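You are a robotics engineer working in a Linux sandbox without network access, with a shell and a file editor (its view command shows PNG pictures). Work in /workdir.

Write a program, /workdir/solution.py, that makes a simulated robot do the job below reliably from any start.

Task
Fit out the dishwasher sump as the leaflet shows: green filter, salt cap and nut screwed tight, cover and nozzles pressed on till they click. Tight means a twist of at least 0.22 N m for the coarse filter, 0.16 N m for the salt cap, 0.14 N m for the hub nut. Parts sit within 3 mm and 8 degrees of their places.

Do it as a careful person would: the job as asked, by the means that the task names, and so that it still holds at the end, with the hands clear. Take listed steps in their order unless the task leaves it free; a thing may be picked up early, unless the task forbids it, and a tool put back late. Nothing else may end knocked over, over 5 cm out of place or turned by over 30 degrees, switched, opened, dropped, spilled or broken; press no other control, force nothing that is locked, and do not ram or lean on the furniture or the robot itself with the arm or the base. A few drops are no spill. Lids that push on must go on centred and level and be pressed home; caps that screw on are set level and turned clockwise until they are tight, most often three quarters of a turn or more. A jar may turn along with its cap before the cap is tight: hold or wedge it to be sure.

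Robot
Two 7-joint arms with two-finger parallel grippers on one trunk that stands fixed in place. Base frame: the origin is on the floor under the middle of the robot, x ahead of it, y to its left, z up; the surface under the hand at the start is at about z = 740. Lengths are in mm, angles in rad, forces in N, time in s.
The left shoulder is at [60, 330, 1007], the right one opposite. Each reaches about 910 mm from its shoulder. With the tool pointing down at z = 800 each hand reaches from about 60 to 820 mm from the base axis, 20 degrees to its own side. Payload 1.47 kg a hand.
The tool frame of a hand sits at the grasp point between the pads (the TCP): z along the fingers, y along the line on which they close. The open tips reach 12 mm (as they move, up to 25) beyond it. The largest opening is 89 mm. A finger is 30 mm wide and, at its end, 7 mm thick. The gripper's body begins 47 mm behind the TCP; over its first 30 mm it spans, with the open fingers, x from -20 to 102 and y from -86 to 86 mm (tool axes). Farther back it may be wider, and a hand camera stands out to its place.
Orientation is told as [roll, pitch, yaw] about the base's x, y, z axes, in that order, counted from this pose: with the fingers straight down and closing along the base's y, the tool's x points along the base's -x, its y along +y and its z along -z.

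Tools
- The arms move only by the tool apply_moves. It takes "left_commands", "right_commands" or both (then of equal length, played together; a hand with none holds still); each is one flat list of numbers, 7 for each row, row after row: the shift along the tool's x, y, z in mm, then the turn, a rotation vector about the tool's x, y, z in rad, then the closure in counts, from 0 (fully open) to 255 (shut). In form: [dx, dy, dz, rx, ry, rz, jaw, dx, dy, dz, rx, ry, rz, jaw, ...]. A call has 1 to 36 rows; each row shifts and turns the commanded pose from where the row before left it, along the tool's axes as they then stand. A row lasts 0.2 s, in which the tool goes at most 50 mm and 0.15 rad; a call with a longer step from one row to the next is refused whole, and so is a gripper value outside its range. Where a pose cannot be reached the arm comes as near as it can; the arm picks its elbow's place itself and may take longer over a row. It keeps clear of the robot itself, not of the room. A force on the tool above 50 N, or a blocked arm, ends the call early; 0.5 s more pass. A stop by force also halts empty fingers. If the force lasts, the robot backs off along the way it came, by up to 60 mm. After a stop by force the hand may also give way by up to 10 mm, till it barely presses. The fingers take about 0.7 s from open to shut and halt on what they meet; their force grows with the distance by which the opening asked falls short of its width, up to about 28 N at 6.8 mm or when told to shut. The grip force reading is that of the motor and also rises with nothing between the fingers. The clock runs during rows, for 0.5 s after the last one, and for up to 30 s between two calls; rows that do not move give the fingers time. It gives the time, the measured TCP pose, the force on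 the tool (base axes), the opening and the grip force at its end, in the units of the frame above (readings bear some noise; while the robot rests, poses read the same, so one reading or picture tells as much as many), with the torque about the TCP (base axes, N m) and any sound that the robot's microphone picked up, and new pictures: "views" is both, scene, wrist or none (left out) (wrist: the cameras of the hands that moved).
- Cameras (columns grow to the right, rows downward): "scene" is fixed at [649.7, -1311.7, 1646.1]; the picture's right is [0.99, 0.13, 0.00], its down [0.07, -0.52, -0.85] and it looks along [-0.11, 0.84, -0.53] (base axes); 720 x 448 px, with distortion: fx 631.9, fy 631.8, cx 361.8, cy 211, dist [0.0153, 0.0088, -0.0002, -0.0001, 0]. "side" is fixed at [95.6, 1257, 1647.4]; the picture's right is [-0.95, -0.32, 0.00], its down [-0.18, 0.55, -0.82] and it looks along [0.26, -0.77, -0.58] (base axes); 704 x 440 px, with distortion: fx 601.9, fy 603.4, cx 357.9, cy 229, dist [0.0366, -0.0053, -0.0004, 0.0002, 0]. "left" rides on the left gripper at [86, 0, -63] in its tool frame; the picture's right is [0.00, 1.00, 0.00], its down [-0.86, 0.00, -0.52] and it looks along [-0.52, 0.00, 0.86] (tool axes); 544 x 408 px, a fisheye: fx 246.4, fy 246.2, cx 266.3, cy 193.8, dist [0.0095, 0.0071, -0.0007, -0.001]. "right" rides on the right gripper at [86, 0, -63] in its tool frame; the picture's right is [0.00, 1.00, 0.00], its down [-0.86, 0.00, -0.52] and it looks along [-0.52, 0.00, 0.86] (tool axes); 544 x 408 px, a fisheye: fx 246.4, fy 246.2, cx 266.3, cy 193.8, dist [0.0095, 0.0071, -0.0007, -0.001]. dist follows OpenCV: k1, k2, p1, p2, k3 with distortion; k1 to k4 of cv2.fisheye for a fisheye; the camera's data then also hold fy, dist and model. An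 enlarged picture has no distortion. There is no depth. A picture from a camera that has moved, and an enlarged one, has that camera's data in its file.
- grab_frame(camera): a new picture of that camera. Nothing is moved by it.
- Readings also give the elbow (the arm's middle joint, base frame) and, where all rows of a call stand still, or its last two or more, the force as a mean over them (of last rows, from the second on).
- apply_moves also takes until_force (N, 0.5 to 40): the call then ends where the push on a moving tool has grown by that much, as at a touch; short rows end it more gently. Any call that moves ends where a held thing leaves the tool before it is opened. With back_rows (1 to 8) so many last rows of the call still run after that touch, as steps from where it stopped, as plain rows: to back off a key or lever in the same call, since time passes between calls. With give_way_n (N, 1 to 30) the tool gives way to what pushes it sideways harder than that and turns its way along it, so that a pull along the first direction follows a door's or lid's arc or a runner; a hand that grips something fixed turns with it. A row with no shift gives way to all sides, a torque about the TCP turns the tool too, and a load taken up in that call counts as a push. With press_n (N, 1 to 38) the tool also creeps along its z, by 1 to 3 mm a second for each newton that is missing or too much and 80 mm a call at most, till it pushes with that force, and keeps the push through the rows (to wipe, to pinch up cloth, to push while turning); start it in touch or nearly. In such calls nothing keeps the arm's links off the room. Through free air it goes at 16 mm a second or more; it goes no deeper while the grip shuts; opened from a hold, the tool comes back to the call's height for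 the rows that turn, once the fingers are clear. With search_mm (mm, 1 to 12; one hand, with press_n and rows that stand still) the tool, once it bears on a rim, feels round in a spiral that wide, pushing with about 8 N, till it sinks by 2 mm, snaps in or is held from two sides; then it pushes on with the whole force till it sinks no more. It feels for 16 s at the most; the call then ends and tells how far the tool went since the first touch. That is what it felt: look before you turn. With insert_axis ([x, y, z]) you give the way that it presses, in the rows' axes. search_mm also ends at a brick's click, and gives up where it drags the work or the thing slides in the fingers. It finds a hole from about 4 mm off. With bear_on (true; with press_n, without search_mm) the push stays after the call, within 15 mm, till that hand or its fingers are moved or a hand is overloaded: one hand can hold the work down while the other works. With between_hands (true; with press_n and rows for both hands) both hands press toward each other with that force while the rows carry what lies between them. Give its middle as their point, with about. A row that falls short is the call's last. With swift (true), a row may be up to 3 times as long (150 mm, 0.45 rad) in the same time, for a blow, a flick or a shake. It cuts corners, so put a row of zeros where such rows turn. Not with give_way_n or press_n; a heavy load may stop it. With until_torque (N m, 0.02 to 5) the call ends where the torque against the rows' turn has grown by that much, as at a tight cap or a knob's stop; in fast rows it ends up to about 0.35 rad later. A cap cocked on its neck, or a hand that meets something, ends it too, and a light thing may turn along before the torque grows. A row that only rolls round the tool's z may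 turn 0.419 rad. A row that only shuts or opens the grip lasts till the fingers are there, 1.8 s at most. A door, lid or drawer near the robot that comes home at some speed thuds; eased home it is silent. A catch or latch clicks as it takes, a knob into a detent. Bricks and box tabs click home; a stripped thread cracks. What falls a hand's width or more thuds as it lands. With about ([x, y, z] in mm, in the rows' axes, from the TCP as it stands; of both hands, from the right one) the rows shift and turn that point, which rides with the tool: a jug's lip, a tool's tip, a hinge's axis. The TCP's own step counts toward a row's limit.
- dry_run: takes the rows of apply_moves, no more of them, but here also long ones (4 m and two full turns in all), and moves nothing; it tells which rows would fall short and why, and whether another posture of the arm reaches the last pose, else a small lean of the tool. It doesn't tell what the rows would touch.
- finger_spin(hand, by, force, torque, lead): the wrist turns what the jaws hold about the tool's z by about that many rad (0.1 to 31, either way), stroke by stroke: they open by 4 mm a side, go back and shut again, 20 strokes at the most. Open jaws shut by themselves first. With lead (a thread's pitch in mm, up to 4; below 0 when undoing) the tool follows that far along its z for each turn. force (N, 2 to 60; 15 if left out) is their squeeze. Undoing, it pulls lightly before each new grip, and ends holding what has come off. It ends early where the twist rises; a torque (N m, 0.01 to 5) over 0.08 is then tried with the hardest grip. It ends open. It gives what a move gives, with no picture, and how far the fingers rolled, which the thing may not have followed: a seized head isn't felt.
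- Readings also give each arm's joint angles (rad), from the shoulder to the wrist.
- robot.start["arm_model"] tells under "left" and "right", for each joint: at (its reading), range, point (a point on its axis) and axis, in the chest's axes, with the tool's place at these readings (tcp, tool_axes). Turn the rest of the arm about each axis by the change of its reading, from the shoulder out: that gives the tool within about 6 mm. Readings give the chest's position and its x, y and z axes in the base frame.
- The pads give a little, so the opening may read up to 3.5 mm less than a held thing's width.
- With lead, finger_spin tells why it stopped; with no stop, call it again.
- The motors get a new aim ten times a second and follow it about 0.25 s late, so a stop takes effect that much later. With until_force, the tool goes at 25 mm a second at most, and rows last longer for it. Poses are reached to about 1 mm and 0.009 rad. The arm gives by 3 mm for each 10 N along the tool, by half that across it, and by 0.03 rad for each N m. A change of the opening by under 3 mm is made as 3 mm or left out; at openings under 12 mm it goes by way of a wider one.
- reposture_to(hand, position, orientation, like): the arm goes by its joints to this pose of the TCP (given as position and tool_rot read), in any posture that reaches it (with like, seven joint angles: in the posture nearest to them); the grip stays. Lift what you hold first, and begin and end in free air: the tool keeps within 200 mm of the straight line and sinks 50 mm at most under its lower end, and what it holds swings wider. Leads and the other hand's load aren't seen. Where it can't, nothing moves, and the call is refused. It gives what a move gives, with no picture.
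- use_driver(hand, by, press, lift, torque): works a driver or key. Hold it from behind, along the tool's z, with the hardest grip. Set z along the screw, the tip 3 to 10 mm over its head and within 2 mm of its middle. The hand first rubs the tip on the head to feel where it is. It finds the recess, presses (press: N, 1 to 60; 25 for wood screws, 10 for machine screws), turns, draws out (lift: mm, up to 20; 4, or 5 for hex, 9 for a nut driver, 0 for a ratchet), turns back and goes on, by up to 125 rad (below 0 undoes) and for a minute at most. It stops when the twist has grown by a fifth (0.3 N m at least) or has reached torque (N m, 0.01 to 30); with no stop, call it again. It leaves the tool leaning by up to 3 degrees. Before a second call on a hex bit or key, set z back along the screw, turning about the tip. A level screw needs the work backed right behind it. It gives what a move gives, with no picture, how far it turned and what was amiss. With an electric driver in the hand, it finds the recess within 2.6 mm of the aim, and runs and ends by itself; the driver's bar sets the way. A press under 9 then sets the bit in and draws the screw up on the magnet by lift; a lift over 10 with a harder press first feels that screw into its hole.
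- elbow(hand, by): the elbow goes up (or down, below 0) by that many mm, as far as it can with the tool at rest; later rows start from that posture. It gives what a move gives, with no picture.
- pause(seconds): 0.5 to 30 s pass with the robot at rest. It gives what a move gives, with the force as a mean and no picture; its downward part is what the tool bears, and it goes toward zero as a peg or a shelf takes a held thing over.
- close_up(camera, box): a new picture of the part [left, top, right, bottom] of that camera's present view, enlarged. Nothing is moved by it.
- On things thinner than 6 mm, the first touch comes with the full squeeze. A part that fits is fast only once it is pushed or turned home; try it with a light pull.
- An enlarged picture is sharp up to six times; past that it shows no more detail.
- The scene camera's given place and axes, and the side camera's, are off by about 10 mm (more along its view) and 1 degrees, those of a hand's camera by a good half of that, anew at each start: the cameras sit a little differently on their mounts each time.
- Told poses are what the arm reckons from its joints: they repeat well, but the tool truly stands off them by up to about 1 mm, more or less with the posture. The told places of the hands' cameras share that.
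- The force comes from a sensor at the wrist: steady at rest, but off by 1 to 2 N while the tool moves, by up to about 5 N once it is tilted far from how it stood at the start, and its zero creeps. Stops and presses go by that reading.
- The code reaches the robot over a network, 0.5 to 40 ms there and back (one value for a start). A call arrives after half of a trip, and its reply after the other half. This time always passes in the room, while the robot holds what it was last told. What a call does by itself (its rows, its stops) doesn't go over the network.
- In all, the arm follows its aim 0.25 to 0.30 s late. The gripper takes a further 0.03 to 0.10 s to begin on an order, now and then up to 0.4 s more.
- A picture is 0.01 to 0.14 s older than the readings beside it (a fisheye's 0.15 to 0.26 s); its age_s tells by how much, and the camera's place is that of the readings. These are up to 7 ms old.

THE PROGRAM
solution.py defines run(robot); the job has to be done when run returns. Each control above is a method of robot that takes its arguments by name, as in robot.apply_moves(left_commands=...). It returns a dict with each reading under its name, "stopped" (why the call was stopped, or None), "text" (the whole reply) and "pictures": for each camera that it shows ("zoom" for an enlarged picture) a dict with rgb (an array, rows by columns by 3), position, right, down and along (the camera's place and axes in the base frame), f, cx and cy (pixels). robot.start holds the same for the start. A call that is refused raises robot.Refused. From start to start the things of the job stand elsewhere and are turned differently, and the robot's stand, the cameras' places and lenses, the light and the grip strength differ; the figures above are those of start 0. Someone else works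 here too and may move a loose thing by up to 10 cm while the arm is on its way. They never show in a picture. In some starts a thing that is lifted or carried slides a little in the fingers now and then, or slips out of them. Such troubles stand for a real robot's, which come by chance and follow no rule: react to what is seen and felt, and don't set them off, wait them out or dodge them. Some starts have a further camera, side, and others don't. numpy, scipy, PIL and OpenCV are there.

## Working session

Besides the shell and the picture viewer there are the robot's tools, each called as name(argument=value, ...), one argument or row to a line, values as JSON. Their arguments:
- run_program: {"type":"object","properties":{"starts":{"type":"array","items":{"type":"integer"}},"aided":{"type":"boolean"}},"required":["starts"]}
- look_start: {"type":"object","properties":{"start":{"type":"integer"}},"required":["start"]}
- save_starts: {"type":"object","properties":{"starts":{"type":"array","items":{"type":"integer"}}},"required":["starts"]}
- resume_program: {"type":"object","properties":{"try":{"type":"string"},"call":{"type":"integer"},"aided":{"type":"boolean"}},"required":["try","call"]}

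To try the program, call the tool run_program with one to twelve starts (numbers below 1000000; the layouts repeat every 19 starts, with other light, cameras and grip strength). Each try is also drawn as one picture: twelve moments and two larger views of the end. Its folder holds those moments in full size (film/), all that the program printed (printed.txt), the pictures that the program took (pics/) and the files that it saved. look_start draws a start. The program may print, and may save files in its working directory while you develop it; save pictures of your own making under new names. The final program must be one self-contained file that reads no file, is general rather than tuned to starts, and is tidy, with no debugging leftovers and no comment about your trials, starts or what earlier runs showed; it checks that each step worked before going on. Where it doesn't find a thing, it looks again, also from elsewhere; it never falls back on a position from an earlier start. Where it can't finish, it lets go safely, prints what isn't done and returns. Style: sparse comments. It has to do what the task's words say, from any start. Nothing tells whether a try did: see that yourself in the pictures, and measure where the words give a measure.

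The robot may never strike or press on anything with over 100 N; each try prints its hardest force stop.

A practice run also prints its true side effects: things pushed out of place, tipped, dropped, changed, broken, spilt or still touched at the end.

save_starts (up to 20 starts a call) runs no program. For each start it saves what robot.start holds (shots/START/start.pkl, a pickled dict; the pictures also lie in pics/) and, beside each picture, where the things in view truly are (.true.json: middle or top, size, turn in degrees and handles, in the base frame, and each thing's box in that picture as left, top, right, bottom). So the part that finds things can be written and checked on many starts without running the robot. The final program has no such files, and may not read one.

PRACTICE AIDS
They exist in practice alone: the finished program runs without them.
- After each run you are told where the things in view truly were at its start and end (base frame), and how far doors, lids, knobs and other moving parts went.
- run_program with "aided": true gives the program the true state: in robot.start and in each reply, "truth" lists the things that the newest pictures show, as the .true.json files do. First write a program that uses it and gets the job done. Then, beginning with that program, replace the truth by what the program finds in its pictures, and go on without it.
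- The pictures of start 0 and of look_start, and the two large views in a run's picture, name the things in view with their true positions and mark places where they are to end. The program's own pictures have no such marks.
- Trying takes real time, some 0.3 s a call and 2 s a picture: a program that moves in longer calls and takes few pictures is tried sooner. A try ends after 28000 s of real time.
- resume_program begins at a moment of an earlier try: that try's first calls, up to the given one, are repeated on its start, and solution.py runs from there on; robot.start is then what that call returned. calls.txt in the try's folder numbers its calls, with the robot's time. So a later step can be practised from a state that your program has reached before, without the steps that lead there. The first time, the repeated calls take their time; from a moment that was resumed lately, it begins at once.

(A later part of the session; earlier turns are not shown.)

```bash
cd /workdir && cat src/a_geom.py src/b_parts.py
```

```text
import collections
import copy
import functools
import itertools

import cv2
import numpy as np
from scipy import ndimage
from scipy.spatial.transform import Rotation

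X, Y, Z = np.eye(3)
DOWN = np.diag([-1.0, 1.0, -1.0])
TAU = 2 * np.pi


# ---------------------------------------------------------------- geometry

def unit(v):
    v = np.asarray(v, float)
    return v / (np.linalg.norm(v, axis=-1, keepdims=True) + 1e-12)


def norm(v):
    return float(np.linalg.norm(v))


def turn(v):
    return cv2.Rodrigues(np.asarray(v, float))[0]


def turn_of(R):
    return Rotation.from_matrix(R).as_rotvec()


def angle(a, b):
    return float(np.arccos(np.clip(unit(a) @ unit(b), -1, 1)))


def swing(a, b):
    """The shortest rotation that takes direction a to direction b."""
    axis = np.cross(a, b)
    if norm(axis) < 1e-9:
        axis = np.cross(a, X if abs(a[0]) < 0.9 else Y)
    return turn(unit(axis) * angle(a, b))


def heading(a):
    return np.array([np.cos(a), np.sin(a), 0.0])


def bearing(v):
    return float(np.arctan2(v[1], v[0]))


def wrap(a, period=TAU):
    return (a + period / 2) % period - period / 2


class Pose:
    def __init__(self, p=(0, 0, 0), R=None):
        self.p = np.array(p, float)
        self.R = np.eye(3) if R is None else np.array(R, float)

    def __matmul__(self, other):
        return Pose(self(other.p), self.R @ other.R)

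    def __call__(self, points):
        return np.asarray(points, float) @ self.R.T + self.p

    def __add__(self, shift):
        return Pose(self.p + shift, self.R)

    def local(self, points):
        return (np.asarray(points, float) - self.p) @ self.R

    def inv(self):
        return Pose(-self.R.T @ self.p, self.R.T)

    def turned(self, R, about):
        return Pose(about + R @ (self.p - about), R @ self.R)

    def spun(self, a):
        return Pose(self.p, self.R @ turn(a * Z))

    @property
    def axis(self):
        return self.R[:, 2]

    @property
    def yaw(self):
        return bearing(self.R[:, 0])


def segment(a, b, step):
    a, b = np.asarray(a, float), np.asarray(b, float)
    n = max(1, int(norm(b - a) / step + 0.37))
    return a + np.outer((np.arange(n) + 0.5) / n, b - a), np.tile(unit(b - a), (n, 1))


def circle(at, r, step):
    a = np.linspace(0, TAU, max(12, int(TAU * r / step)), endpoint=False)
    ring = np.c_[np.cos(a), np.sin(a), 0 * a]
    return np.asarray(at, float) + r * ring, np.cross(Z, ring)


class Turned:
    """A solid of revolution, from its (radius, height) outline."""

    def __init__(self, outline, at=(0, 0, 0)):
        self.outline, self.at = np.array(outline, float), np.array(at, float)
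        r, low, high = self.outline[:, 0].max(), self.outline[:, 1].min(), self.outline[:, 1].max()
        self.bounds = self.at + [[-r, -r, low], [r, r, high]]

    def first_hit(self, starts, rays):
        (r, z), (dr, dz) = self.outline.T, (np.roll(self.outline, -1, 0) - self.outline).T
        ox, oy, oz = (starts - self.at).T[..., None]
        ux, uy, uz = rays.T[..., None]
        m, n = dz * r + dr * (oz - z), dr * uz
        a = dz ** 2 * (ux ** 2 + uy ** 2) - n ** 2 + 1e-12
        b = dz ** 2 * (ox * ux + oy * uy) - m * n
        root = np.sqrt(np.maximum(b * b - a * (dz ** 2 * (ox ** 2 + oy ** 2) - m ** 2), 0))
        t = np.stack([(-b - root) / a, (-b + root) / a])
        across, up = np.hypot(ox + t * ux, oy + t * uy) - r, oz + t * uz - z
        share = (across * dr + up * dz) / (dr ** 2 + dz ** 2)
        real = (t > 0) & (share >= 0) & (share <= 1) & (np.abs(across * dz - up * dr) < 0.01)
        return np.where(real, t, np.inf).min((0, 2))

    def creases(self, step):
        return [circle(self.at + z * Z, r, step) for r, z in self.outline if r > 0]

    def limbs(self, eye, step):
        e = eye - self.at
        found = []
        for (r1, z1), (r2, z2) in zip(self.outline, self.outline[1:]):
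            if z2 - z1 < 1.5 or min(r1, r2) == 0:
                continue
            c = (r1 + (r2 - r1) / (z2 - z1) * (e[2] - z1)) / (np.hypot(e[0], e[1]) + 1e-9)
            for side in (-1, 1) if abs(c) < 0.97 else ():
                u = heading(bearing(e) + side * np.arccos(c))
                found.append(segment(self.at + r1 * u + z1 * Z, self.at + r2 * u + z2 * Z, step / 2))
        return found


class Slab:
    """A convex, anticlockwise polygon extruded along z; `posts` if its upright edges are sharp."""

    def __init__(self, outline, bottom, top, posts=True):
        self.outline, self.bottom, self.top, self.posts = np.array(outline, float), bottom, top, posts
        self.bounds = np.array([[*self.outline.min(0), bottom], [*self.outline.max(0), top]])
        corners = np.c_[self.outline, np.zeros(len(self.outline))]
        sides = unit(np.cross(np.roll(corners, -1, 0) - corners, Z))
        self.normals = np.r_[sides, [Z, -Z]]
        self.offsets = np.r_[(sides * corners).sum(1), top, -bottom]

    def first_hit(self, starts, rays):
        slope = rays @ self.normals.T + 1e-12
        t = (self.offsets - starts @ self.normals.T) / slope
        enter, leave = np.where(slope < 0, t, 0).max(1), np.where(slope > 0, t, np.inf).min(1)
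        return np.where(leave > enter, enter, np.inf)

    def creases(self, step):
        found = []
        for a, b in zip(self.outline, np.roll(self.outline, -1, 0)):
            found += [segment([*a, z], [*b, z], step) for z in (self.bottom, self.top)]
            if self.posts and self.top - self.bottom > 3:
                found.append(segment([*a, self.bottom], [*a, self.top], step))
        return found

    def limbs(self, eye, step):
        return []


def block(centre, size, bottom, top, yaw=0.0):
    corners = np.array([[-1, -1], [1, -1], [1, 1], [-1, 1]]) * np.array(size) / 2 + centre
    return Slab(corners @ turn(yaw * Z)[:2, :2].T, bottom, top)


class Shape:
    """A union of solids, with the edges that a camera sees of it.

    `rims` are (x, y, z, r) of holes, and `bulk` are rough solids that only take up room.
    """

    def __init__(self, solids, rims=(), step=2.0, bulk=()):
        self.solids, self.rims, self.bulk, self.step = solids, rims, list(bulk), step
        lines = [line for solid in solids for line in solid.creases(step)]
        lines += [circle(rim[:3], rim[3], step / 2) for rim in rims]
        self.points, self.tangents = (np.concatenate(part) for part in zip(*lines))
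        self.centre = (self.points.min(0) + self.points.max(0)) / 2
        self.radius = float(np.linalg.norm(self.points - self.centre, axis=1).max())
        extent = np.concatenate([self.points] + [solid.bounds for solid in solids + self.bulk])
        self.corners = np.array(list(itertools.product(*zip(extent.min(0), extent.max(0)))))

    def first_hit(self, starts, rays):
        nearest = np.full(len(rays), np.inf)
        starts = np.broadcast_to(starts, rays.shape)
        for solid in self.solids + self.bulk:
            off = solid.bounds.mean(0) - starts
            miss = (off ** 2).sum(1) - np.maximum((off * rays).sum(1), 0) ** 2
            near = miss < ((solid.bounds[1] - solid.bounds[0]) ** 2).sum() / 4
            if near.any():
                nearest[near] = np.minimum(nearest[near], solid.first_hit(starts[near], rays[near]))
        return nearest

    def hides(self, points, eye):
        reach = np.linalg.norm(points - eye, axis=1)
        return self.first_hit(eye, (points - eye) / reach[:, None]) < reach - 0.4

    def relief(self, pose, xs, ys):
        """The height of its top over a grid; -inf beside it."""
        sky = pose.p[2] + 1000
        starts = np.stack(np.meshgrid(xs, ys, [sky], indexing="ij"), -1).reshape(-1, 3)
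        return sky - self.first_hit(pose.local(starts), np.tile(-pose.R[2], (len(starts), 1))).reshape(len(xs), -1)

    def edges(self, eye):
        lines = [(self.points, self.tangents)]
        lines += [line for solid in self.solids for line in solid.limbs(eye, self.step)]
        points, tangents = (np.concatenate(part) for part in zip(*lines))
        seen = ~self.hides(points, eye) & (np.abs((unit(points - eye) * tangents).sum(1)) < 0.95)
        return points[seen], tangents[seen]


# ---------------------------------------------------------------- the things, in mm from each one's underside

TABLE, BOARD, DECK = 740.0, 8.0, 60.0
WELL, DRAIN, PUMP, NECK, TOWER = (-55, -25), (92, -55), (36, -55), (82, 42), (0, 48)
SOCKETS = {"teal": (-55, 55, -95, 95), "orange": (-135, 135)}


class Kind:
    """What a thing looks like, and for a part how it is held and where it goes.

    folds: its symmetry about z (0 if round). tilts: the leans at which it comes to rest, the usual one first.
    grip: (width, height of the fingertips). waist: (width, height) where it can be pinched when it lies.
    seat: (x, y, z) on what bears it. entry: the height over its seat at which the two meet.
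    thread: (pitch, turns, the twist that it needs, the twist that it is given).
    """

    def __init__(self, name, colour, shape, folds=0, tilts=(0,), grip=None, waist=None, seat=None, entry=0,
                 thread=None, clicks=False):
        self.name, self.colour, self.shape, self.folds, self.tilts = name, colour, shape, folds, np.radians(tilts)
        self.grip, self.waist, self.seat, self.entry, self.thread, self.clicks = grip, waist, seat, entry, thread, clicks
        self.height = shape.corners[-1, 2]


def rounded(a, b, r):
    return [(sx * (a - r) + r * np.cos(t), sy * (b - r) + r * np.sin(t))
            for k, (sx, sy) in enumerate([(1, 1), (-1, 1), (-1, -1), (1, -1)])
            for t in np.linspace(k, k + 1, 5) * np.pi / 2]


def peg(r, height, bevel, at=(0, 0, 0), rise=None):
    return Turned([(0, 0), (r, 0), (r, height - (rise or bevel)), (r - bevel, height), (0, height)], at)


def tube(inner, outer, height, at):
    return Turned([(inner, 0), (outer, 0), (outer, height), (inner, height)], at)


SUMP = Kind("sump", "grey", folds=1, shape=Shape(
    [Slab(rounded(124.6, 89.8, 20), DECK - 10, DECK, posts=False),
     tube(17.5, 20, 8, (*PUMP, DECK)), peg(2.5, 13, 0.7, (*PUMP, DECK)), tube(20.7, 24.2, 15, (*NECK, DECK)),
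     Turned([(0, 0), (20, 0), (16, 40), (9, 40), (9, 69.5), (7.5, 71), (0, 71)], (*TOWER, DECK)),
     peg(3, 8, 1.2, (-107, -62, DECK)), peg(3, 8, 1.2, (-3, 12, DECK))],
    [(*WELL, DECK, 28.1), (*DRAIN, DECK, 10.3)], step=3, bulk=[block((36, -100), (22, 34), 0, 45)]))
LEAFLET = Kind("leaflet", "print", folds=1, shape=Shape(
    [block((50, 0), (100, 412), 0, 1)], step=6,
    bulk=[block((d + 6, 0), (12, 420), 0, min(272, 1.62 * d + 22)) for d in range(0, 200, 12)]))
RAIL_BOARD = Kind("board with rails", "wood", folds=1, shape=Shape(
    [block((0, 0), (320, 260), 0, BOARD)] + [block((100, y), (80, 8), BOARD, 15) for y in (70, -10)], step=5))
COLLAR_BOARD = Kind("board with collars", "wood", folds=1, shape=Shape(
    [block((0, 0), (320, 260), 0, BOARD)] + [tube(6, 10, 9, (x, y, BOARD)) for x in (-75, -125) for y in (5, 50, 95)],
    step=5, bulk=[peg(14, 7, 0.5, (10, 5, BOARD))]))

VALVE = Kind("check valve", "red", Shape([Turned([(0, 0), (8.6, 0), (10, 1.4), (10, 10), (13, 10), (13, 12), (6.5, 15),
                                                  (6.5, 26.5), (5, 28), (0, 28)])], step=1.5),
             tilts=(0, 114, 71, 180), grip=(13, 16), waist=(26, 11), seat=(*DRAIN, 50), entry=10)
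IMPELLER = Kind("impeller", "grey", Shape([Turned([(2.8, 0), (16, 0), (16, 2), (6, 2), (6, 19.4), (5.4, 20), (2.8, 20)])]
                                          + [block((10.25, 0), (10.5, 2), 2, 12, k * TAU / 6) for k in range(6)], step=1.5),
                folds=6, tilts=(0, 90, 140), grip=(12, 13), waist=(32, 6), seat=(*PUMP, DECK), entry=13)
COVER = Kind("pump cover", "grey", Shape([peg(23.4, 25, 1, rise=2.6)]),
             tilts=(0, 90), grip=(47, 11), waist=(47, 12), seat=(*PUMP, 60.5), entry=20, clicks=True)
SALT_CAP = Kind("salt cap", "blue", Shape([peg(28.5, 18, 1.5)]),
                tilts=(0, 90), grip=(57, 6), waist=(57, 9), seat=(*NECK, DECK), entry=15, thread=(4, 1.5, 0.16, 0.32))
PLATE = Kind("sieve plate", "grey", Shape([block((0, 0), (120, 92), 0, 1.8), block((44, 0), (3.4, 35.5), 1.8, 18),
                                           block((-44, 0), (3.4, 35.5), 1.8, 18)],
                                          [(0, 0, 1.8, 28.2), (52, 37, 1.8, 3.8), (-52, -37, 1.8, 3.8)], step=3),
             folds=2, grip=(4, 5), seat=(*WELL, DECK), entry=8)
FINE_FILTER = Kind("fine filter", "grey", Shape([Turned([(24.4, 0), (25.8, 0), (27, 1.5), (27, 49.2), (31, 49.2), (31, 51.3),
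                                                         (27.5, 51.3), (27.5, 60), (24.4, 60)])], step=2.5),
                   tilts=(0, 85), grip=(55, 52), waist=(54, 29), seat=(*WELL, 13), entry=49)
COARSE_FILTER = Kind("coarse filter", "green", Shape([Turned([(0, 0), (21.6, 0), (23.6, 3.8), (23.6, 40.4), (27.5, 40.4),
                                                              (27.5, 43.7), (20, 43.7), (20, 3), (0, 3)]),
                                                      block((0, 0), (48.4, 8), 43.7, 60)], step=2.5),
                     folds=2, tilts=(0, 85), grip=(8, 46), waist=(47, 22), seat=(*WELL, 33), entry=40,
                     thread=(4, 0.77, 0.22, 0.42))
RING = Kind("bearing ring", "yellow", Shape([Turned([(9.4, 0), (15.5, 0), (16, 0.5), (16, 4.5), (15.5, 5), (9.4, 5)])],
                                            step=1.5), grip=(32, 0.5), seat=(*TOWER, 100), entry=31)
SPRAY_ARM = Kind("spray arm", "grey", Shape([Slab([(149, -11.5), (149, 11.5), (15, 22), (-15, 22), (-149, 11.5),
                                                   (-149, -11.5), (-15, -22), (15, -22)], 0, 16, posts=False)],
                                            [(0, 0, 16, 9.35)] + [(x, 0, 16, 5.2) for x in sum(SOCKETS.values(), ())], step=3),
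                 folds=2, grip=(45, 2.5), seat=(*TOWER, 105), entry=26)
NUT = Kind("hub nut", "grey", Shape([Turned([(0, 0), (13.4, 0), (15, 1.6), (15, 13), (13.9, 16), (0, 16)])], step=1.5),
           tilts=(0, 90), grip=(30, 4.5), waist=(30, 8), seat=(*TOWER, 121), entry=10, thread=(2, 4.5, 0.14, 0.24))
TEAL, ORANGE = (Kind(f"{colour} nozzle", colour, Shape([Turned([(0, 0), (3.8, 0), (5, 1.2), (5, 9), (9, 9), (9, 18), (6, 22),
                                                                (0, 22)])], step=1.2),
                     tilts=(90, 64, 0, 180), waist=(18, 13.5), seat=(0, 0, 7), entry=9, clicks=True) for colour in SOCKETS)

SOCKET = Shape([], [(0, 0, 9, 5.2)])

FIXTURES = [SUMP, LEAFLET, COLLAR_BOARD, RAIL_BOARD]
NOZZLES = {TEAL: SOCKETS["teal"], ORANGE: SOCKETS["orange"]}
STEPS = [VALVE, IMPELLER, COVER, SALT_CAP, PLATE, FINE_FILTER, COARSE_FILTER, RING, SPRAY_ARM, NUT] + 4 * [TEAL] + 2 * [ORANGE]
```

```bash
cd /workdir && cat src/e_plan.py src/d_arm.py
```

```text
# ---------------------------------------------------------------- planning

class Thing:
    """A thing in the room. Once it is fitted, it rides on its base."""

    def __init__(self, kind, pose):
        self.kind, self.place, self.base, self.drawn = kind, pose, None, None
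        self.lost = self.fast = False

    @property
    def pose(self):
        return self.base.pose @ self.place if self.base else self.place

    def put(self, pose, base=None):
        self.place, self.base, self.lost = base.pose.inv() @ pose if base else pose, base, False

    @property
    def centre(self):
        return self.pose(self.kind.shape.centre)

    @property
    def tilt(self):
        return angle(self.pose.axis, Z)

    def relief(self):
        corners = self.pose(self.kind.shape.corners)
        if self.drawn is None or np.abs(corners - self.drawn[0]).max() > 0.7:
            low = np.clip(corners.min(0)[:2] - CORNER, 0, EXTENT - 1).astype(int)
            high = np.clip(corners.max(0)[:2] - CORNER + 2, 1, EXTENT).astype(int)
            heights = self.kind.shape.relief(self.pose, *(np.arange(a, b) for a, b in zip(CORNER + low, CORNER + high)))
            self.drawn = corners, np.s_[low[0]:high[0], low[1]:high[1]], heights
        return self.drawn[1:]


class Terrain:
    """The height of things seen from above, on a grid of 1 mm."""

    def __init__(self, things, floor=TABLE):
        self.plain = np.full(EXTENT, floor, np.float32)
        for thing in things:
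            cells, heights = thing.relief()
            self.plain[cells] = np.maximum(self.plain[cells], heights)
        self.grown = {0: self.plain}

    def height(self, points, margin=0):
        if margin not in self.grown:
            half = round(0.42 * margin + 0.1)
            square = cv2.dilate(self.plain, np.ones((2 * half + 1,) * 2, np.uint8))
            self.grown[margin] = cv2.dilate(square, cv2.getStructuringElement(cv2.MORPH_CROSS, (3, 3)), iterations=margin - half)
        cells = np.clip(np.rint(points[..., :2] - CORNER), 0, EXTENT - 1).astype(int)
        return self.grown[margin][cells[..., 0], cells[..., 1]]

    def gap(self, points, margin):
        """How far the points stay above everything within `margin` of them."""
        return (points[..., 2] - self.height(points, margin)).min(-1)


class Stance:
    """A pose of the tool, reached from `lead` away, with the jaws at `width` and opening by `gape`."""

    def __init__(self, tool, width, gape=0.0, cost=0.0, lead=0 * Z):
        self.tool, self.width, self.gape, self.cost, self.lead = tool, width, gape, cost, lead
        self.hold, self.part, self.hand, self.joints, self.agreement = None, None, None, None, 0.0

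    def on(self, part, cost=0.0, lead=0 * Z):
        """This hold, given in a part's frame, with the part at that pose."""
        stance = Stance(part @ self.tool, self.width, self.gape, self.cost + cost, lead)
        stance.hold, stance.part = self, part
        return stance

    def nets(self):
        both = [gripper_points(round(min(width, OPEN))) for width in {self.width, self.width + self.gape}]
        return [self.tool(np.concatenate(net)) for net in zip(*both)]

    def crowding(self, terrain, shoulders):
        """0 in free air, more beside things, and infinite where the gripper would touch them."""
        fingers, body = self.nets()
        for lead in (0 * Z, self.lead) if self.lead.any() else (0 * Z,):
            if terrain.gap(fingers + lead, 1) < -0.3 or terrain.gap(body + lead, 5) < 2:
                return np.inf
        if min(np.hypot(*(body - shoulder)[:, :2].T).min() for shoulder in shoulders) < 85:
            return np.inf
        return 1.0 * (terrain.gap(fingers, 5) < -0.3) + 1.0 * (terrain.gap(body, 15) < 8)


def pinch(width, point, R, offset, depth):
    """The tool pose that has the point between the pads, `depth` behind the tips and `offset` off their middle."""
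    return Pose(point - R @ [offset, 0, reach(width) - depth], R)


def upright_holds(kind, leans):
    """Ways to take a standing part from above, in its own frame."""
    if kind in NOZZLES:
        return [Stance(pinch(18, 13.5 * Z, tool_down(np.pi, 1.5), -12.5, 5.9), 18, gape, cost) for gape, cost in ((12, 0), (6, 1))]
    width, tips = kind.grip
    sites = {PLATE: [(44, np.pi / 2, width, 0)],
             SPRAY_ARM: [(0, 0, width, 0), (45, 0, 41, 1.5), (75, 0, 36.7, 3)]}.get(kind, [(0, 0, width, 0)])
    holds = []
    for (x, yaw, width, cost), lean, offset, gape, flip in itertools.product(sites, leans, (0, 7, -7), (14, 7), (1, -1)):
        foot = tips + (PAD + offset * np.sign(lean)) * abs(np.sin(lean))
        if foot < kind.height - 2.8 and (flip > 0 or x):
            tool = pinch(width, np.array([flip * x, 0, foot]), tool_down(yaw, lean), offset, 0)
            holds.append(Stance(tool, width, gape, cost + 8 * abs(lean) + abs(offset) / 7 + 1.2 * (gape < 14)))
    return sorted(holds, key=lambda hold: hold.cost)


def lying_holds(kind, tilt):
    """Ways to take a part that leans toward its x by `tilt`: across its waist, or a nozzle by its ends."""
    width, height = kind.waist
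    holds = []
    for side, lean, offset, depth, gape in itertools.product((0, np.pi), np.arange(-6, 7) * 0.175, (0, 6, -6, 11, -11),
                                                             (7.5, 5.5, 4), (12, 6)):
        cost = 2 * abs(lean) + abs(offset) / 8 + (7.5 - depth) / 2 + (gape < 12)
        R = turn(-tilt * Y) @ tool_down(side, lean)
        holds.append(Stance(pinch(width, height * Z, R, offset, depth), width, gape, cost))
        if kind in NOZZLES and abs(tilt - np.pi / 2) < 0.15:
            R = turn(-np.pi / 2 * Y) @ tool_down(side + np.pi / 2, lean)
            holds.append(Stance(pinch(22, 11 * Z, R, offset, depth), 22, gape, cost + 1))
    return holds


def landing(kind, hold):
    """How to let go of a held part over a flat floor, so that it rests in its usual way or else in another.

    Gives (cost, its pose over the origin), or None.
    """
    points, found = np.concatenate([net[::3] for net in hold.nets()]), []
    for (rank, tilt), sign, slant in itertools.product(enumerate(kind.tilts[:3]), (1, -1), (0, 0.15, -0.15, 0.3, -0.3, 0.42, -0.42)):
        pose = resting(kind.shape, sign * tilt + slant, 0, 0, 0, 0)
        drop = max(0.0, 1 - pose(points)[:, 2].min())
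        if drop < 6 and (pose @ hold.tool).axis[2] < -0.4:
            found.append((10 * rank + 8 * abs(slant) + 0.4 * drop, pose + drop * Z))
    return min(found, key=lambda each: each[0], default=None)


def lies(pose):
    return abs(pose.axis[2]) < 0.76


def turns_of(kind, pose, count=24):
    """The poses that a grip can't tell from this one. A lying part's x points down."""
    if lies(pose):
        return [Pose(pose.p, turn(bearing(pose.axis) * Z) @ turn(angle(pose.axis, Z) * Y))]
    return [pose.spun(a) for a in np.linspace(0, TAU, 2 if kind.folds == 2 else count, endpoint=False)]


def vantages(hand, point, distance):
    """Ways for the hand's camera to see the point: (tool pose, line of sight, lean, mm farther off than asked)."""
    outward = bearing(point - hand.shoulder)
    leans = [0 * Z, -0.6 * heading(outward + np.pi / 2)] + [0.33 * heading(outward + k * np.pi / 2) for k in range(4)]
    for lean, yaw, farther in itertools.product(leans, outward + np.arange(12) * TAU / 12, (0, 60, 140)):
        R = turn(lean) @ tool_down(yaw)
        ray = R @ turn(-0.1 * Y) @ hand.lens.mount.axis
        yield Pose(point - (distance + farther) * ray - R @ hand.lens.mount.p, R), ray, norm(lean), farther


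def unlike(ray, other):
    """The cost of a line of sight that is too near another one."""
    return 12 * max(0, 0.7 - angle(ray, other))


# ---------------------------------------------------------------- arms, grippers and their cameras

OPEN, PAD, STANDOFF = 88.7, 15.0, 30.0


class Setback(Exception):
    """A step that went wrong and may be tried again."""


def reach(width):
    """How far the fingertips stand beyond the TCP."""
    return float(np.interp(width, [0, 8, 19, 33, 47, 61, 75, OPEN], [24, 24.6, 25, 24.6, 23.1, 20.4, 17.1, 12]))


def gripper_boxes(width):
    """(low corner, high corner) of the boxes that make up a gripper, fingers first, in the tool frame."""
    tip, inner = reach(width), width / 2
    knuckle = float(np.interp(width, [0, 18, 47, OPEN], [54, 62, 75, 88]))
    side = [((-PAD, inner, tip - 12), (PAD, inner + 7, tip)),
            ((-PAD, inner, tip - 46), (PAD, inner + 13, tip - 12)),
            ((-PAD, inner + 3, tip - 62), (PAD, inner + 30, tip - 42)),
            ((-9, inner + 3, tip - 100), (9, knuckle, tip - 52))]
    fingers = [box for (x0, y0, z0), (x1, y1, z1) in side
               for box in (((x0, y0, z0), (x1, y1, z1)), ((x0, -y1, z0), (x1, -y0, z1)))]
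    return np.array(fingers + [((-22, -53, -75), (29, 53, -44)), ((-38, -53, -160), (38, 53, -75)),
                               ((-59, -30, -120), (-30, 30, -78)), ((70, -18, -100), (112, 18, -45)),
                               ((30, -12, -132), (90, 12, -90))], float)


@functools.lru_cache(None)
def gripper_points(width):
    """Points over the faces of a gripper: a fine net on its fingers, and a coarse one on the rest."""
    def net(boxes, step):
        points = []
        for low, high in boxes:
            grid = np.stack(np.meshgrid(*(np.linspace(a, b, int((b - a) / step) + 2) for a, b in zip(low, high))), -1)
            points.append(grid[((grid == low) | (grid == high)).any(-1)])
        return np.concatenate(points)

    boxes = gripper_boxes(width)
    return net(boxes[:4], 3), net(boxes[4:], 10)


def tool_down(yaw, lean=0.0):
    return turn(yaw * Z) @ turn(lean * Y) @ DOWN


def finger_shape(width, margin=1.5):
    return Shape([block((low + high)[:2] / 2, (high - low)[:2] + 2 * margin, low[2], high[2] + margin)
                  for low, high in gripper_boxes(width)[:10]], step=50)


class Chain:
    """An arm's kinematics, for many postures at a time."""

    def __init__(self, model, chest):
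        self.at, (self.low, self.high) = np.array(model["at"]), np.array(model["range"]).T
        self.axes, self.points = unit(np.array(model["axis"]) @ chest.R.T), chest(model["point"])
        self.tool = chest @ Pose(model["tcp"], Rotation.from_matrix(np.array(model["tool_axes"]).T).as_matrix())
        self.sense = np.sign(self.axes[0, 2])
        self.crosses = [np.cross(np.eye(3), axis) for axis in self.axes]

    def forward(self, q):
        R, t = np.tile(np.eye(3), (len(q), 1, 1)), np.zeros((len(q), 3))
        points, axes = np.zeros((2, len(q), 7, 3))
        turns = (q - self.at)[:, :, None, None]
        for i, K in enumerate(self.crosses):
            points[:, i], axes[:, i] = R @ self.points[i] + t, R @ self.axes[i]
            R = R @ (np.eye(3) + np.sin(turns[:, i]) * K + (1 - np.cos(turns[:, i])) * (K @ K))
            t = points[:, i] - R @ self.points[i]
        return R @ self.tool.p + t, R @ self.tool.R, points, axes

    def solve(self, places, turns, q, swivel=0.05):
        """Postures near q for these tool poses; NaN where there is none."""
        q, live = np.array(q, float), np.flatnonzero(~np.isnan(q).any(1))
        ease = np.array([1, 1, swivel, 1, 1, 1, 1])
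        for _ in range(24):
            if not len(live):
                break
            p, R, points, axes = self.forward(q[live])
            error = np.c_[(places[live] - p) / 300, Rotation.from_matrix(turns[live] @ R.transpose(0, 2, 1)).as_rotvec()]
            J = np.concatenate([np.cross(axes, p[:, None] - points) / 300, axes], 2) * ease[:, None]
            step = (J @ np.linalg.solve(J.transpose(0, 2, 1) @ J + 1e-4 * np.eye(6), error[..., None]))[..., 0] * ease
            q[live] += step / np.maximum(1, np.abs(step).max(1, keepdims=True) / 0.5)
            live = live[np.abs(error).max(1) > 2e-3]
        q[live] = np.nan
        return q

    def near(self, poses, q):
        places, turns = np.array([pose.p for pose in poses]), np.array([pose.R for pose in poses])
        return self.solve(places, turns, np.broadcast_to(q, (len(poses), 7)))

    def stops(self, start, goal, depth=3):
        """Postures by way of which the joints go to the goal while the tool keeps near a straight line."""
        places, turns = self.forward(np.linspace(start, goal, 9))[:2]
        straight = np.linspace(places[0], places[-1], 9)
        if depth and (np.linalg.norm(places - straight, axis=1).max() > 70 or (straight - places)[:, 2].max() > 20):
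            middle = self.near([Pose(straight[4], turns[4])], (start + goal) / 2)
            if self.slack(middle)[0] > 0.05:
                return self.stops(start, middle[0], depth - 1) + self.stops(middle[0], goal, depth - 1)
        return [goal]

    def limbs(self, q):
        """Points along the middle of the arm, from the elbow to the gripper."""
        places, turns, points, _ = self.forward(q)
        forearm = np.linspace(points[:, 3], points[:, 5], 6, axis=1)
        return np.concatenate([forearm, np.stack([points[:, 6] - 90 * turns[:, :, 2], points[:, 6],
                                                  places - 80 * turns[:, :, 2]], 1)], 1)

    def slack(self, q):
        """The least room to a joint limit, a stretched elbow or a straight wrist, in rad."""
        room = np.minimum(q - self.low, self.high - q).min(1)
        return np.nan_to_num(np.min([room, q[:, 3] - 0.62, q[:, 5]], 0), nan=-1)

    def postures(self, poses, margin=0.12):
        """A roomy posture for each tool pose, with the elbow up if that will do; NaN where there is none."""
        places, turns = np.array([pose.p for pose in poses]), np.array([pose.R for pose in poses])
        wrists = places - 230 * turns[:, :, 2] - self.points[0]
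        found, best = np.full((len(poses), 7), np.nan), np.full(len(poses), margin)
        for swivel, roll in itertools.product((0.0, 0.5, -0.5, 1.0, -1.0), (0.0, 1.7, -1.7)):
            todo = np.flatnonzero((best < 0.3) & (np.linalg.norm(wrists, axis=1) < 730))
            if not len(todo):
                break
            q = np.tile([0, 0.6, swivel, 1.9, roll, 1.2, 0], (len(todo), 1))
            q[:, 0] = self.sense * np.arctan2(wrists[todo, 1], wrists[todo, 0]) - swivel
            M = self.forward(q)[1].transpose(0, 2, 1) @ turns[todo]
            q[:, 6] = self.sense * np.arctan2(M[:, 1, 0] - M[:, 0, 1], M[:, 0, 0] + M[:, 1, 1])
            q = wrap(self.solve(places[todo], turns[todo], q))
            slack = self.slack(q)
            better = slack > best[todo] + 0.1 * abs(swivel)
            found[todo[better]], best[todo[better]] = q[better], slack[better]
        return found


class Lens:
    """Where a hand's camera is told to sit, and where it was found to sit."""

    def __init__(self, picture, tool):
        self.told = Pose((86.0, 0.0, -63.4), tool.R.T @ axes_of(picture))
        self.mount = self.told
        self.f, self.centre = picture["f"], np.array([picture["cx"], picture["cy"]])
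        self.size = np.array(picture["rgb"].shape[1::-1])

    def box(self, points):
        """The part of the fisheye picture that holds these points of the tool frame."""
        q = self.mount.local(points)
        pixels = self.centre + self.f * unit(q[:, :2]) * np.arctan2(np.hypot(q[:, 0], q[:, 1]), q[:, 2])[:, None]
        middle = (pixels.min(0) + pixels.max(0)) / 2
        half = np.clip(np.ptp(pixels, axis=0).max() / 2, 42, 140)
        middle = np.clip(middle, half, self.size - 1 - half)
        return [int(v) for v in (*(middle - half), *(middle + half))]


def axes_of(picture):
    return Rotation.from_matrix(np.c_[picture["right"], picture["down"], picture["along"]]).as_matrix()


class Hand:
    def __init__(self, robot, side, readings):
        self.robot, self.side, self.readings = robot, side, readings
        chest = Pose(readings["chest position"], np.array(readings["chest axes"]).T)
        self.chain = Chain(robot.start["arm_model"][side], chest)
        self.shoulder = self.chain.points[0]
        self.outward = np.sign(self.shoulder[1])
        self.home = Pose((250, 520 * self.outward, 1060), tool_down(1.2 * self.outward))
        self.offset = np.zeros(3)
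        self.lens = Lens(robot.start["pictures"][side], self.pose)
        self.aim, self.jaw = self.pose, 0
        self.load, self.hold, self.clicks, self.bare = None, None, 0, np.zeros(3)

    def reading(self, name):
        return np.array(self.readings[f"{self.side}_{name}"], float)

    @property
    def pose(self):
        turned = Rotation.from_euler("xyz", self.reading("tool_rot")).as_matrix()
        return Pose(self.reading("position") + self.offset, turned @ DOWN)

    @property
    def width(self):
        return float(self.reading("gripper_width"))

    @property
    def joints(self):
        return self.reading("joint angles")

    @property
    def felt(self):
        return self.reading("ft_force") - self.bare

    @property
    def twist(self):
        return self.reading("torque")[2]

    @property
    def carried(self):
        return self.pose @ self.hold.tool.inv()

    def postures(self, poses):
        """Postures for these tool poses, near the present one where that leaves room."""
        near = self.chain.near(poses, self.joints)
        poor = np.flatnonzero((self.chain.slack(near) < 0.35) | (np.nan_to_num(np.abs(near - self.joints)).max(1) > 1.0))
        if len(poor):
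            near[poor] = self.chain.postures([poses[k] for k in poor])
        return near

    def raised(self, pose, level):
        """The pose lifted to this level, and drawn in as far as the arm's length asks."""
        if level <= pose.p[2]:
            return pose
        pose = pose + (level - pose.p[2]) * Z
        wrist = pose.p - 230 * pose.axis - self.shoulder
        excess = norm(wrist[:2]) - np.sqrt(max(700 ** 2 - wrist[2] ** 2, 0))
        return pose + -max(excess, 0) * unit(wrist * [1, 1, 0])

    def call(self, control, aim, **arguments):
        try:
            reply = getattr(self.robot, control)(**arguments)
        except self.robot.Refused as refusal:
            raise Setback(f"the robot refused a move ({refusal})")
        self.readings.update(reply)
        self.clicks += sum("heard" in text and ("snap" in text or "click" in text) for text in reply["text"].splitlines())
        now = self.pose
        kept = not reply["stopped"] and norm(aim.p - now.p) < 2.5 and norm(turn_of(aim.R @ now.R.T)) < 0.03
        self.aim = aim if kept else now
        if self.load and abs(self.width - self.hold.width) > 2.5:
            self.load.lost = True
            raise Setback(f"the {self.load.kind.name} slipped from the fingers")
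        return reply["stopped"]

    def play(self, path, **options):
        """Runs the tool through these poses, one row each, and tells why it stopped early, if it did."""
        for first in range(0, len(path), 36):
            poses, rows = path[first:first + 36], []
            for before, after in zip([self.aim] + poses, poses):
                rows += [*before.local(after.p), *turn_of(before.R.T @ after.R), self.jaw]
            options[f"{self.side}_commands"] = [float(v) for v in rows]
            stopped = self.call("apply_moves", poses[-1], **options)
            if stopped or self.aim is not poses[-1]:
                return stopped

    def move(self, goal, pace=45.0, **options):
        return self.play(line(self.aim, goal, pace), **options)

    def go(self, *poses, pace=45.0):
        """Moves through free air, and makes sure that it got there."""
        path = [step for start, goal in zip((self.aim,) + poses, poses) for step in line(start, goal, pace)]
        if self.play(path):
            raise Setback(f"the {self.side} hand was stopped on its way")
        if norm(self.pose.p - poses[-1].p) > 2.5:
            self.move(poses[-1], pace)
        if norm(self.pose.p - poses[-1].p) > 8:
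            raise Setback(f"the {self.side} hand fell short of its goal")

    def tare(self):
        self.bare = self.reading("ft_force")

    def bear(self, force, shift=0 * Z, give=0.12):
        """One short step toward pushing straight down with this force, giving way sideways by `give` mm for each N."""
        side = self.felt * [1, 1, 0]
        aim = self.aim + (shift + give * side * (norm(side) > 1) - np.clip(0.35 * (force - self.felt[2]), -6, 2.5) * Z)
        if not self.play([aim]):
            self.aim = aim

    def sink(self, seat, force, beyond=3.0):
        """Goes down toward the height `seat` till something clicks, or till this force takes it no further."""
        clicks, stalls = self.clicks, 0
        for _ in range(70):
            before = self.pose.p[2]
            if self.clicks > clicks or before < seat - beyond or stalls >= (1 if before < seat + 1.5 and force < 10 else 4):
                break
            self.bear(force + 2)
            stalls = stalls + 1 if self.felt[2] > force and before - self.pose.p[2] < 0.4 else 0

    def ease_off(self):
        for _ in range(8):
            if self.felt[2] > 1.5 or norm(self.felt[:2]) > 2.5:
                self.bear(-1)

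    def set_jaws(self, width):
        jaw = int(np.clip(round((OPEN - width) / 0.349), 0, 255))
        if jaw != self.jaw:
            self.jaw = jaw
            self.play([self.aim])

    def rest(self, seconds=0.6):
        self.call("pause", self.aim, seconds=seconds)

    def glide(self, goal, joints):
        stops = self.chain.stops(self.joints, joints)
        poses = [Pose(p, R) for p, R in zip(*self.chain.forward(np.array(stops))[:2])][:-1] + [goal]
        for pose, like in zip(poses, stops):
            orientation = Rotation.from_matrix(pose.R @ DOWN.T).as_euler("xyz")
            if self.call("reposture_to", pose, hand=self.side, position=(pose.p - self.offset).tolist(),
                         orientation=orientation.tolist(), like=like.tolist()):
                raise Setback(f"the {self.side} arm was stopped on its way")

    def look(self, centre, radius, blinds=()):
        """An enlarged picture of a ball in the room."""
        ball = centre + circle(0 * Z, radius, radius)[0] @ swing(Z, centre - self.pose(self.lens.mount.p)).T
        picture = self.robot.close_up(camera=self.side, box=self.lens.box(self.pose.local(ball)))["pictures"]["zoom"]
        tool = Pose(self.pose.p, axes_of(picture) @ self.lens.told.R.T)
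        return View(picture, tool, self.lens, [(finger_shape(self.width), tool), *blinds])


def line(start, goal, pace):
    twist = turn_of(start.R.T @ goal.R)
    n = max(1, int(np.ceil(max(norm(goal.p - start.p) / pace, norm(twist) / 0.14))))
    return [Pose(start.p + (goal.p - start.p) * k / n, start.R @ turn(twist * k / n)) for k in range(1, n)] + [goal]
```

```bash
cd /workdir && cat src/f_robot.py
```

```text
# ---------------------------------------------------------------- getting about and looking round

class Cell:
    """The two hands and what they know of the table."""

    def __init__(self, robot):
        readings = dict(robot.start)
        self.hands = [Hand(robot, side, readings) for side in ("left", "right")]
        self.things, self.table, self.unknown = [], None, TABLE + 270
        self.dice, self.daring = np.random.default_rng(0), 0.0

    def the(self, kind):
        return next((thing for thing in self.things if thing.kind is kind), None)

    def others(self, *things):
        return [thing for thing in self.things if thing not in things and not thing.lost]

    def terrain(self, *without):
        return Terrain(self.others(*without), self.unknown)

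    def nearest(self, point):
        return min(self.hands, key=lambda hand: norm(point - hand.shoulder))

    def limbs_clear(self, hand, terrain, joints):
        limbs, other = hand.chain.limbs(joints), self.hands[hand is self.hands[0]]
        apart = [np.linalg.norm((limbs - point)[..., :2], axis=-1).min(-1) for point in (other.shoulder, other.home.p)]
        return (terrain.gap(limbs, 50) > 50) & (np.minimum(*apart) > 180)

    def rate(self, hand, terrain, stances):
        """Gives each stance its posture, and adds to its cost how cramped it is."""
        for stance in stances:
            stance.hand = hand
            stance.cost += stance.crowding(terrain, [each.shoulder for each in self.hands]) + self.daring * self.dice.random()
        free = [stance for stance in stances if stance.cost < np.inf]
        if free:
            joints = hand.postures([stance.tool for stance in free])
            leads = hand.chain.near([stance.tool + stance.lead for stance in free], joints)
            slack = np.minimum(hand.chain.slack(joints), hand.chain.slack(leads) + 0.05)
            fine = (slack > 0.1) & self.limbs_clear(hand, terrain, np.nan_to_num(joints))
            costs = 6 * np.maximum(0.35 - slack, 0) + 0.05 * np.abs(joints - hand.joints).sum(1)
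            for stance, posture, cost in zip(free, joints, np.where(fine, costs, np.inf)):
                stance.joints, stance.cost = posture, stance.cost + cost

    def choose(self, hand, terrain, stances, limit=np.inf):
        """The cheapest stance that the hand can take, or None."""
        stances, best = sorted(stances, key=lambda stance: stance.cost), None
        for first in range(0, len(stances), 36):
            batch = [stance for stance in stances[first:first + 36] if stance.cost < limit]
            self.rate(hand, terrain, batch)
            for stance in batch:
                if stance.cost < limit:
                    best, limit = stance, stance.cost
        return best

    def cross(self, hand, goal, joints):
        """Goes up, over and down to the goal, no higher than it must."""
        terrain, chain = self.terrain(hand.load), hand.chain
        fingers, body = gripper_points(round(hand.width))
        points = np.r_[fingers[::5], body, hand.hold.tool.local(hand.load.kind.shape.points[::3]) if hand.load else body[:0]]
        for level in np.arange(min(hand.aim.p[2], goal.p[2]), 1200, 25):
            start, end = hand.raised(hand.aim, level), hand.raised(goal, level)
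            ends = chain.near([start, end], [hand.joints, joints])
            if chain.slack(ends).min() < 0:
                continue
            stops = chain.stops(*ends)
            path = np.concatenate([np.linspace(a, b, 24) for a, b in zip([ends[0]] + stops, stops)])
            places, turns = chain.forward(path)[:2]
            if (terrain.gap(points @ turns.transpose(0, 2, 1) + places[:, None], 15).min() > 16
                    and terrain.gap(chain.limbs(path), 50).min() > 50):
                if start is not hand.aim:
                    hand.go(hand.aim + min(30, level - hand.aim.p[2]) * Z, start)
                hand.glide(end, ends[1])
                if end is not goal:
                    hand.go(goal + min(30, level - goal.p[2]) * Z, goal, pace=30)
                return
        raise Setback(f"no free way was found for the {hand.side} hand")

    def park(self, hand):
        if norm(hand.aim.p - hand.home.p) > 20:
            self.cross(hand, hand.home, hand.chain.postures([hand.home])[0])

    def travel(self, hand, goal, joints):
        self.park(self.hands[hand is self.hands[0]])
        self.cross(hand, goal, joints)

    def look(self, hand, point, radius, *subjects):
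        """A picture in which all but the subjects count as standing in the way."""
        if hand.load:
            hand.load.put(hand.carried)
        blinds = [(thing.kind.shape, thing.pose) for thing in self.others(*subjects)
                  if thing.kind not in FIXTURES[1:] and norm(thing.centre - point) < thing.kind.shape.radius + radius + 80]
        return hand.look(point, radius, blinds)

    def go_see(self, hand, point, distance, wish, *subjects):
        """Goes to the vantage that `wish(tool, line of sight)` likes best."""
        hand.set_jaws(OPEN)
        around, stances = self.terrain(*subjects), []
        for tool, ray, lean, farther in vantages(hand, point, distance):
            hidden = around.gap(point - np.outer(np.arange(12, distance, 6), ray), 5) < 0
            stances.append(Stance(tool, OPEN, cost=wish(tool, ray) + lean + farther / 50 + 3 * hidden, lead=-12 * Z))
        stance = self.choose(hand, self.terrain(), stances)
        if not stance:
            raise Setback(f"the {hand.side} hand found no place to look from")
        self.travel(hand, stance.tool, stance.joints)
        hand.rest()

    def visit(self, hand, point, radius, distance, wish, *subjects):
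        self.go_see(hand, point, distance, wish, *subjects)
        return self.look(hand, point, radius, *subjects)

    def circle(self, hand, point, radius, distance, *subjects):
        """Two pictures from different sides."""
        first = self.visit(hand, point, radius, distance, lambda tool, ray: 0, *subjects)
        return [first, self.visit(hand, point, radius, distance, lambda tool, ray: unlike(ray, point - first.camera.p), *subjects)]

    def survey(self):
        views = []
        for hand in self.hands:
            for k, y in enumerate((520, 310, 105)):
                for x in (330, 520, 700)[::(-1) ** k]:
                    point = np.array([x, y * hand.outward, TABLE])
                    views.append(self.visit(hand, point, 175, 410, lambda tool, ray: 6 * abs(angle(ray, -Z) - 0.15), *self.things))
        return Atlas(views)

    def spot(self, atlas, kind, floor, x, y, yaw, tilts):
        """A first fit to pictures from afar: (pose, score)."""
        views = facing(atlas.views, np.array([x, y, floor]), 1 if kind is SUMP else 3)
        known = doubt((30, 30, 8 if kind is SUMP else 2), (0.01, 0.01, 0.3)) if kind in FIXTURES else doubt((5, 5, 3), 0.3)
        return best_fit(kind, rest_poses(kind, x, y, yaw, floor, tilts), views, known, 1.0)

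    def free_cells(self, things):
        return self.table & (Terrain(things).plain[::CELL, ::CELL] < TABLE + 1)

    def find_fixture(self, atlas, kind):
        allowed = ndimage.binary_erosion(self.free_cells([] if kind is SUMP else self.others()), iterations=28)
        if kind is LEAFLET:
            allowed = np.outer(atlas.xs > self.the(SUMP).centre[0] + 150, np.ones(len(atlas.ys), bool))
        places = [place for place in atlas.places(kind, TABLE, allowed, 3) if place[0] > 0.3]
        if not places:
            raise Setback(f"the {kind.name} was not seen")
        if kind is LEAFLET:
            return resting(kind.shape, 0, places[0][3], *places[0][1:3], TABLE)
        fits = [(likeness, *self.spot(atlas, kind, TABLE, *place, [0])) for likeness, *place in places if likeness > 0.6 * places[0][0]]
        pose = max(fits, key=lambda each: 0.3 * each[0] + each[2])[1]
        return Pose([*pose.p[:2], TABLE], turn(pose.yaw * Z))

    def find_parts(self, atlas):
        """Gives the likeliest places to the parts, each place to one."""
        wanted, fixtures = collections.Counter(STEPS), Terrain(self.things)
        allowed = self.free_cells([self.the(SUMP), self.the(LEAFLET)])
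        places = [(*place, kind) for kind in wanted for place in atlas.places(kind, TABLE + BOARD, allowed, wanted[kind] + 3)]
        for likeness, x, y, yaw, kind in sorted(places, key=lambda place: -place[0] - place[4].shape.radius / 300):
            point = np.array([x, y, TABLE])
            taken = Terrain([thing for thing in self.things if thing.kind in STEPS]).height(point, 5) > TABLE
            if wanted[kind] and not taken:
                wanted[kind] -= 1
                floor = float(fixtures.height(point))
                self.things.append(Thing(kind, self.spot(atlas, kind, floor, x, y, yaw, kind.tilts[:1])[0]))
        for kind in wanted.elements():
            self.things.append(Thing(kind, Pose(self.the(SUMP).centre)))
            self.things[-1].lost = True

    def calibrate(self, hand):
        """Finds how the hand's camera sits by looking at the sump from all round, and levels the hand's readings."""
        sump, views = self.the(SUMP), []
        point = sump.pose([0, 0, DECK + 10])

        def fresh(tool, ray):
            nearest = min((norm(turn_of(tool.R @ view.tool.R.T)) for view in views), default=2)
            leaning = min((angle(tool.axis, view.tool.axis) for view in views), default=1)
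            return 2 * max(0, 1.1 - nearest) + 12 * max(0, 0.3 - leaning)

        for _ in range(6):
            views.append(self.visit(hand, point, 150, 280, fresh, sump))
        level, lens = doubt((30, 30, 5), (0.003, 0.003, 0.2)), hand.lens
        for start in (0 * Z, 10 * Z, -10 * Z, 8 * X, -8 * X, 8 * Y, -8 * Y):
            lens.mount = lens.told @ Pose(start)
            pose, _ = fit(SUMP.shape, sump.pose, views, np.geomspace(14, 5, 11), level, None, lens)
            pose, agreement = fit(SUMP.shape, pose, views, np.geomspace(4, 0.4, 11), level, Pose(pose.p, turn(pose.yaw * Z)), lens)
            if agreement > 0.48:
                break
        else:
            lens.mount = lens.told
            raise Setback(f"the {hand.side} camera did not make out the sump")
        shift = (TABLE - pose.p[2]) * Z if hand is self.hands[0] else sump.pose.p - pose.p
        hand.offset, hand.aim = hand.offset + shift, hand.aim + shift
        sump.put(Pose(pose.p + shift, turn(pose.yaw * Z)))

    def settle(self, part, views):
        """Refits a part with what it rests on taken into account."""
        kind, pose, terrain = part.kind, part.pose, self.terrain(part)
        tilt = min(kind.tilts, key=lambda tilt: abs(tilt - part.tilt))
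        if abs(tilt - part.tilt) < 0.12:
            level = pose.turned(swing(pose.axis, turn(bearing(pose.axis) * Z) @ turn(tilt * Y) @ Z), part.centre)
            points = level(kind.shape.points)
            sunk = terrain.gap(points, 0)
            if abs(sunk) < 2.5 and np.ptp(terrain.height(points[points[:, 2] < points[:, 2].min() + 3], 1)) < 1 or (
                    abs(sunk) < 2.5 and abs(tilt - part.tilt) < 0.03):
                sway = (0.003, 0.003, 0.3)
                part.put(fit(kind.shape, level + -sunk * Z, views, FINE, doubt((5, 5, 0.3), sway))[0])

    def study(self, hand, part):
        """Pins down how a part lies, from near by. False if it isn't where it was thought to be."""
        kind, point, radius = part.kind, part.centre, part.kind.shape.radius
        views = self.circle(hand, point, radius + 18, 145 + 1.1 * radius, part)
        floor, best = float(self.terrain(part).height(point)), (None, 0)
        for tilts in (kind.tilts[:1], kind.tilts[1:]):
            poses = [part.pose] + rest_poses(kind, *point[:2], part.pose.yaw, floor, tilts)
            best = max(best, best_fit(kind, poses, views, doubt(10, 0.5), 0.3), key=lambda each: each[1])
            if best[1] > SURE:
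                break
        if best[1] < LIKELY:
            return False
        part.put(best[0])
        self.settle(part, views)
        return True

    def search(self, part):
        """Looks for a part round its last place, and then all over the table."""
        kind, last = part.kind, part.centre
        for wide in (False, True):
            part.lost = True
            atlas = self.survey() if wide else Atlas(self.circle(self.nearest(last), last, 170, 330, part))
            known = [thing for thing in self.others() if thing.kind in STEPS and (thing.base or thing.kind is kind or not wide)]
            fits = []
            for floor in (TABLE + BOARD, TABLE + DECK):
                allowed = self.free_cells(known + [self.the(LEAFLET)])
                allowed &= self.free_cells([self.the(SUMP)]) == (floor < TABLE + DECK)
                for likeness, x, y, yaw in atlas.places(kind, floor, allowed, 3):
                    if likeness > 0.25:
                        ground = float(self.terrain().height(np.array([x, y, 0])))
                        fits.append(self.spot(atlas, kind, ground, x, y, yaw, kind.tilts))
            for pose, score in sorted(fits, key=lambda each: -each[1])[:3 if wide else 1]:
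                part.put(pose)
                if self.study(self.nearest(part.centre), part):
                    for other in self.others(part):
                        other.lost = other.kind in STEPS and not other.base and norm(other.centre - part.centre) < 12
                    return
        part.place, part.lost = Pose(last), True
        raise Setback(f"the {kind.name} was not found")
```

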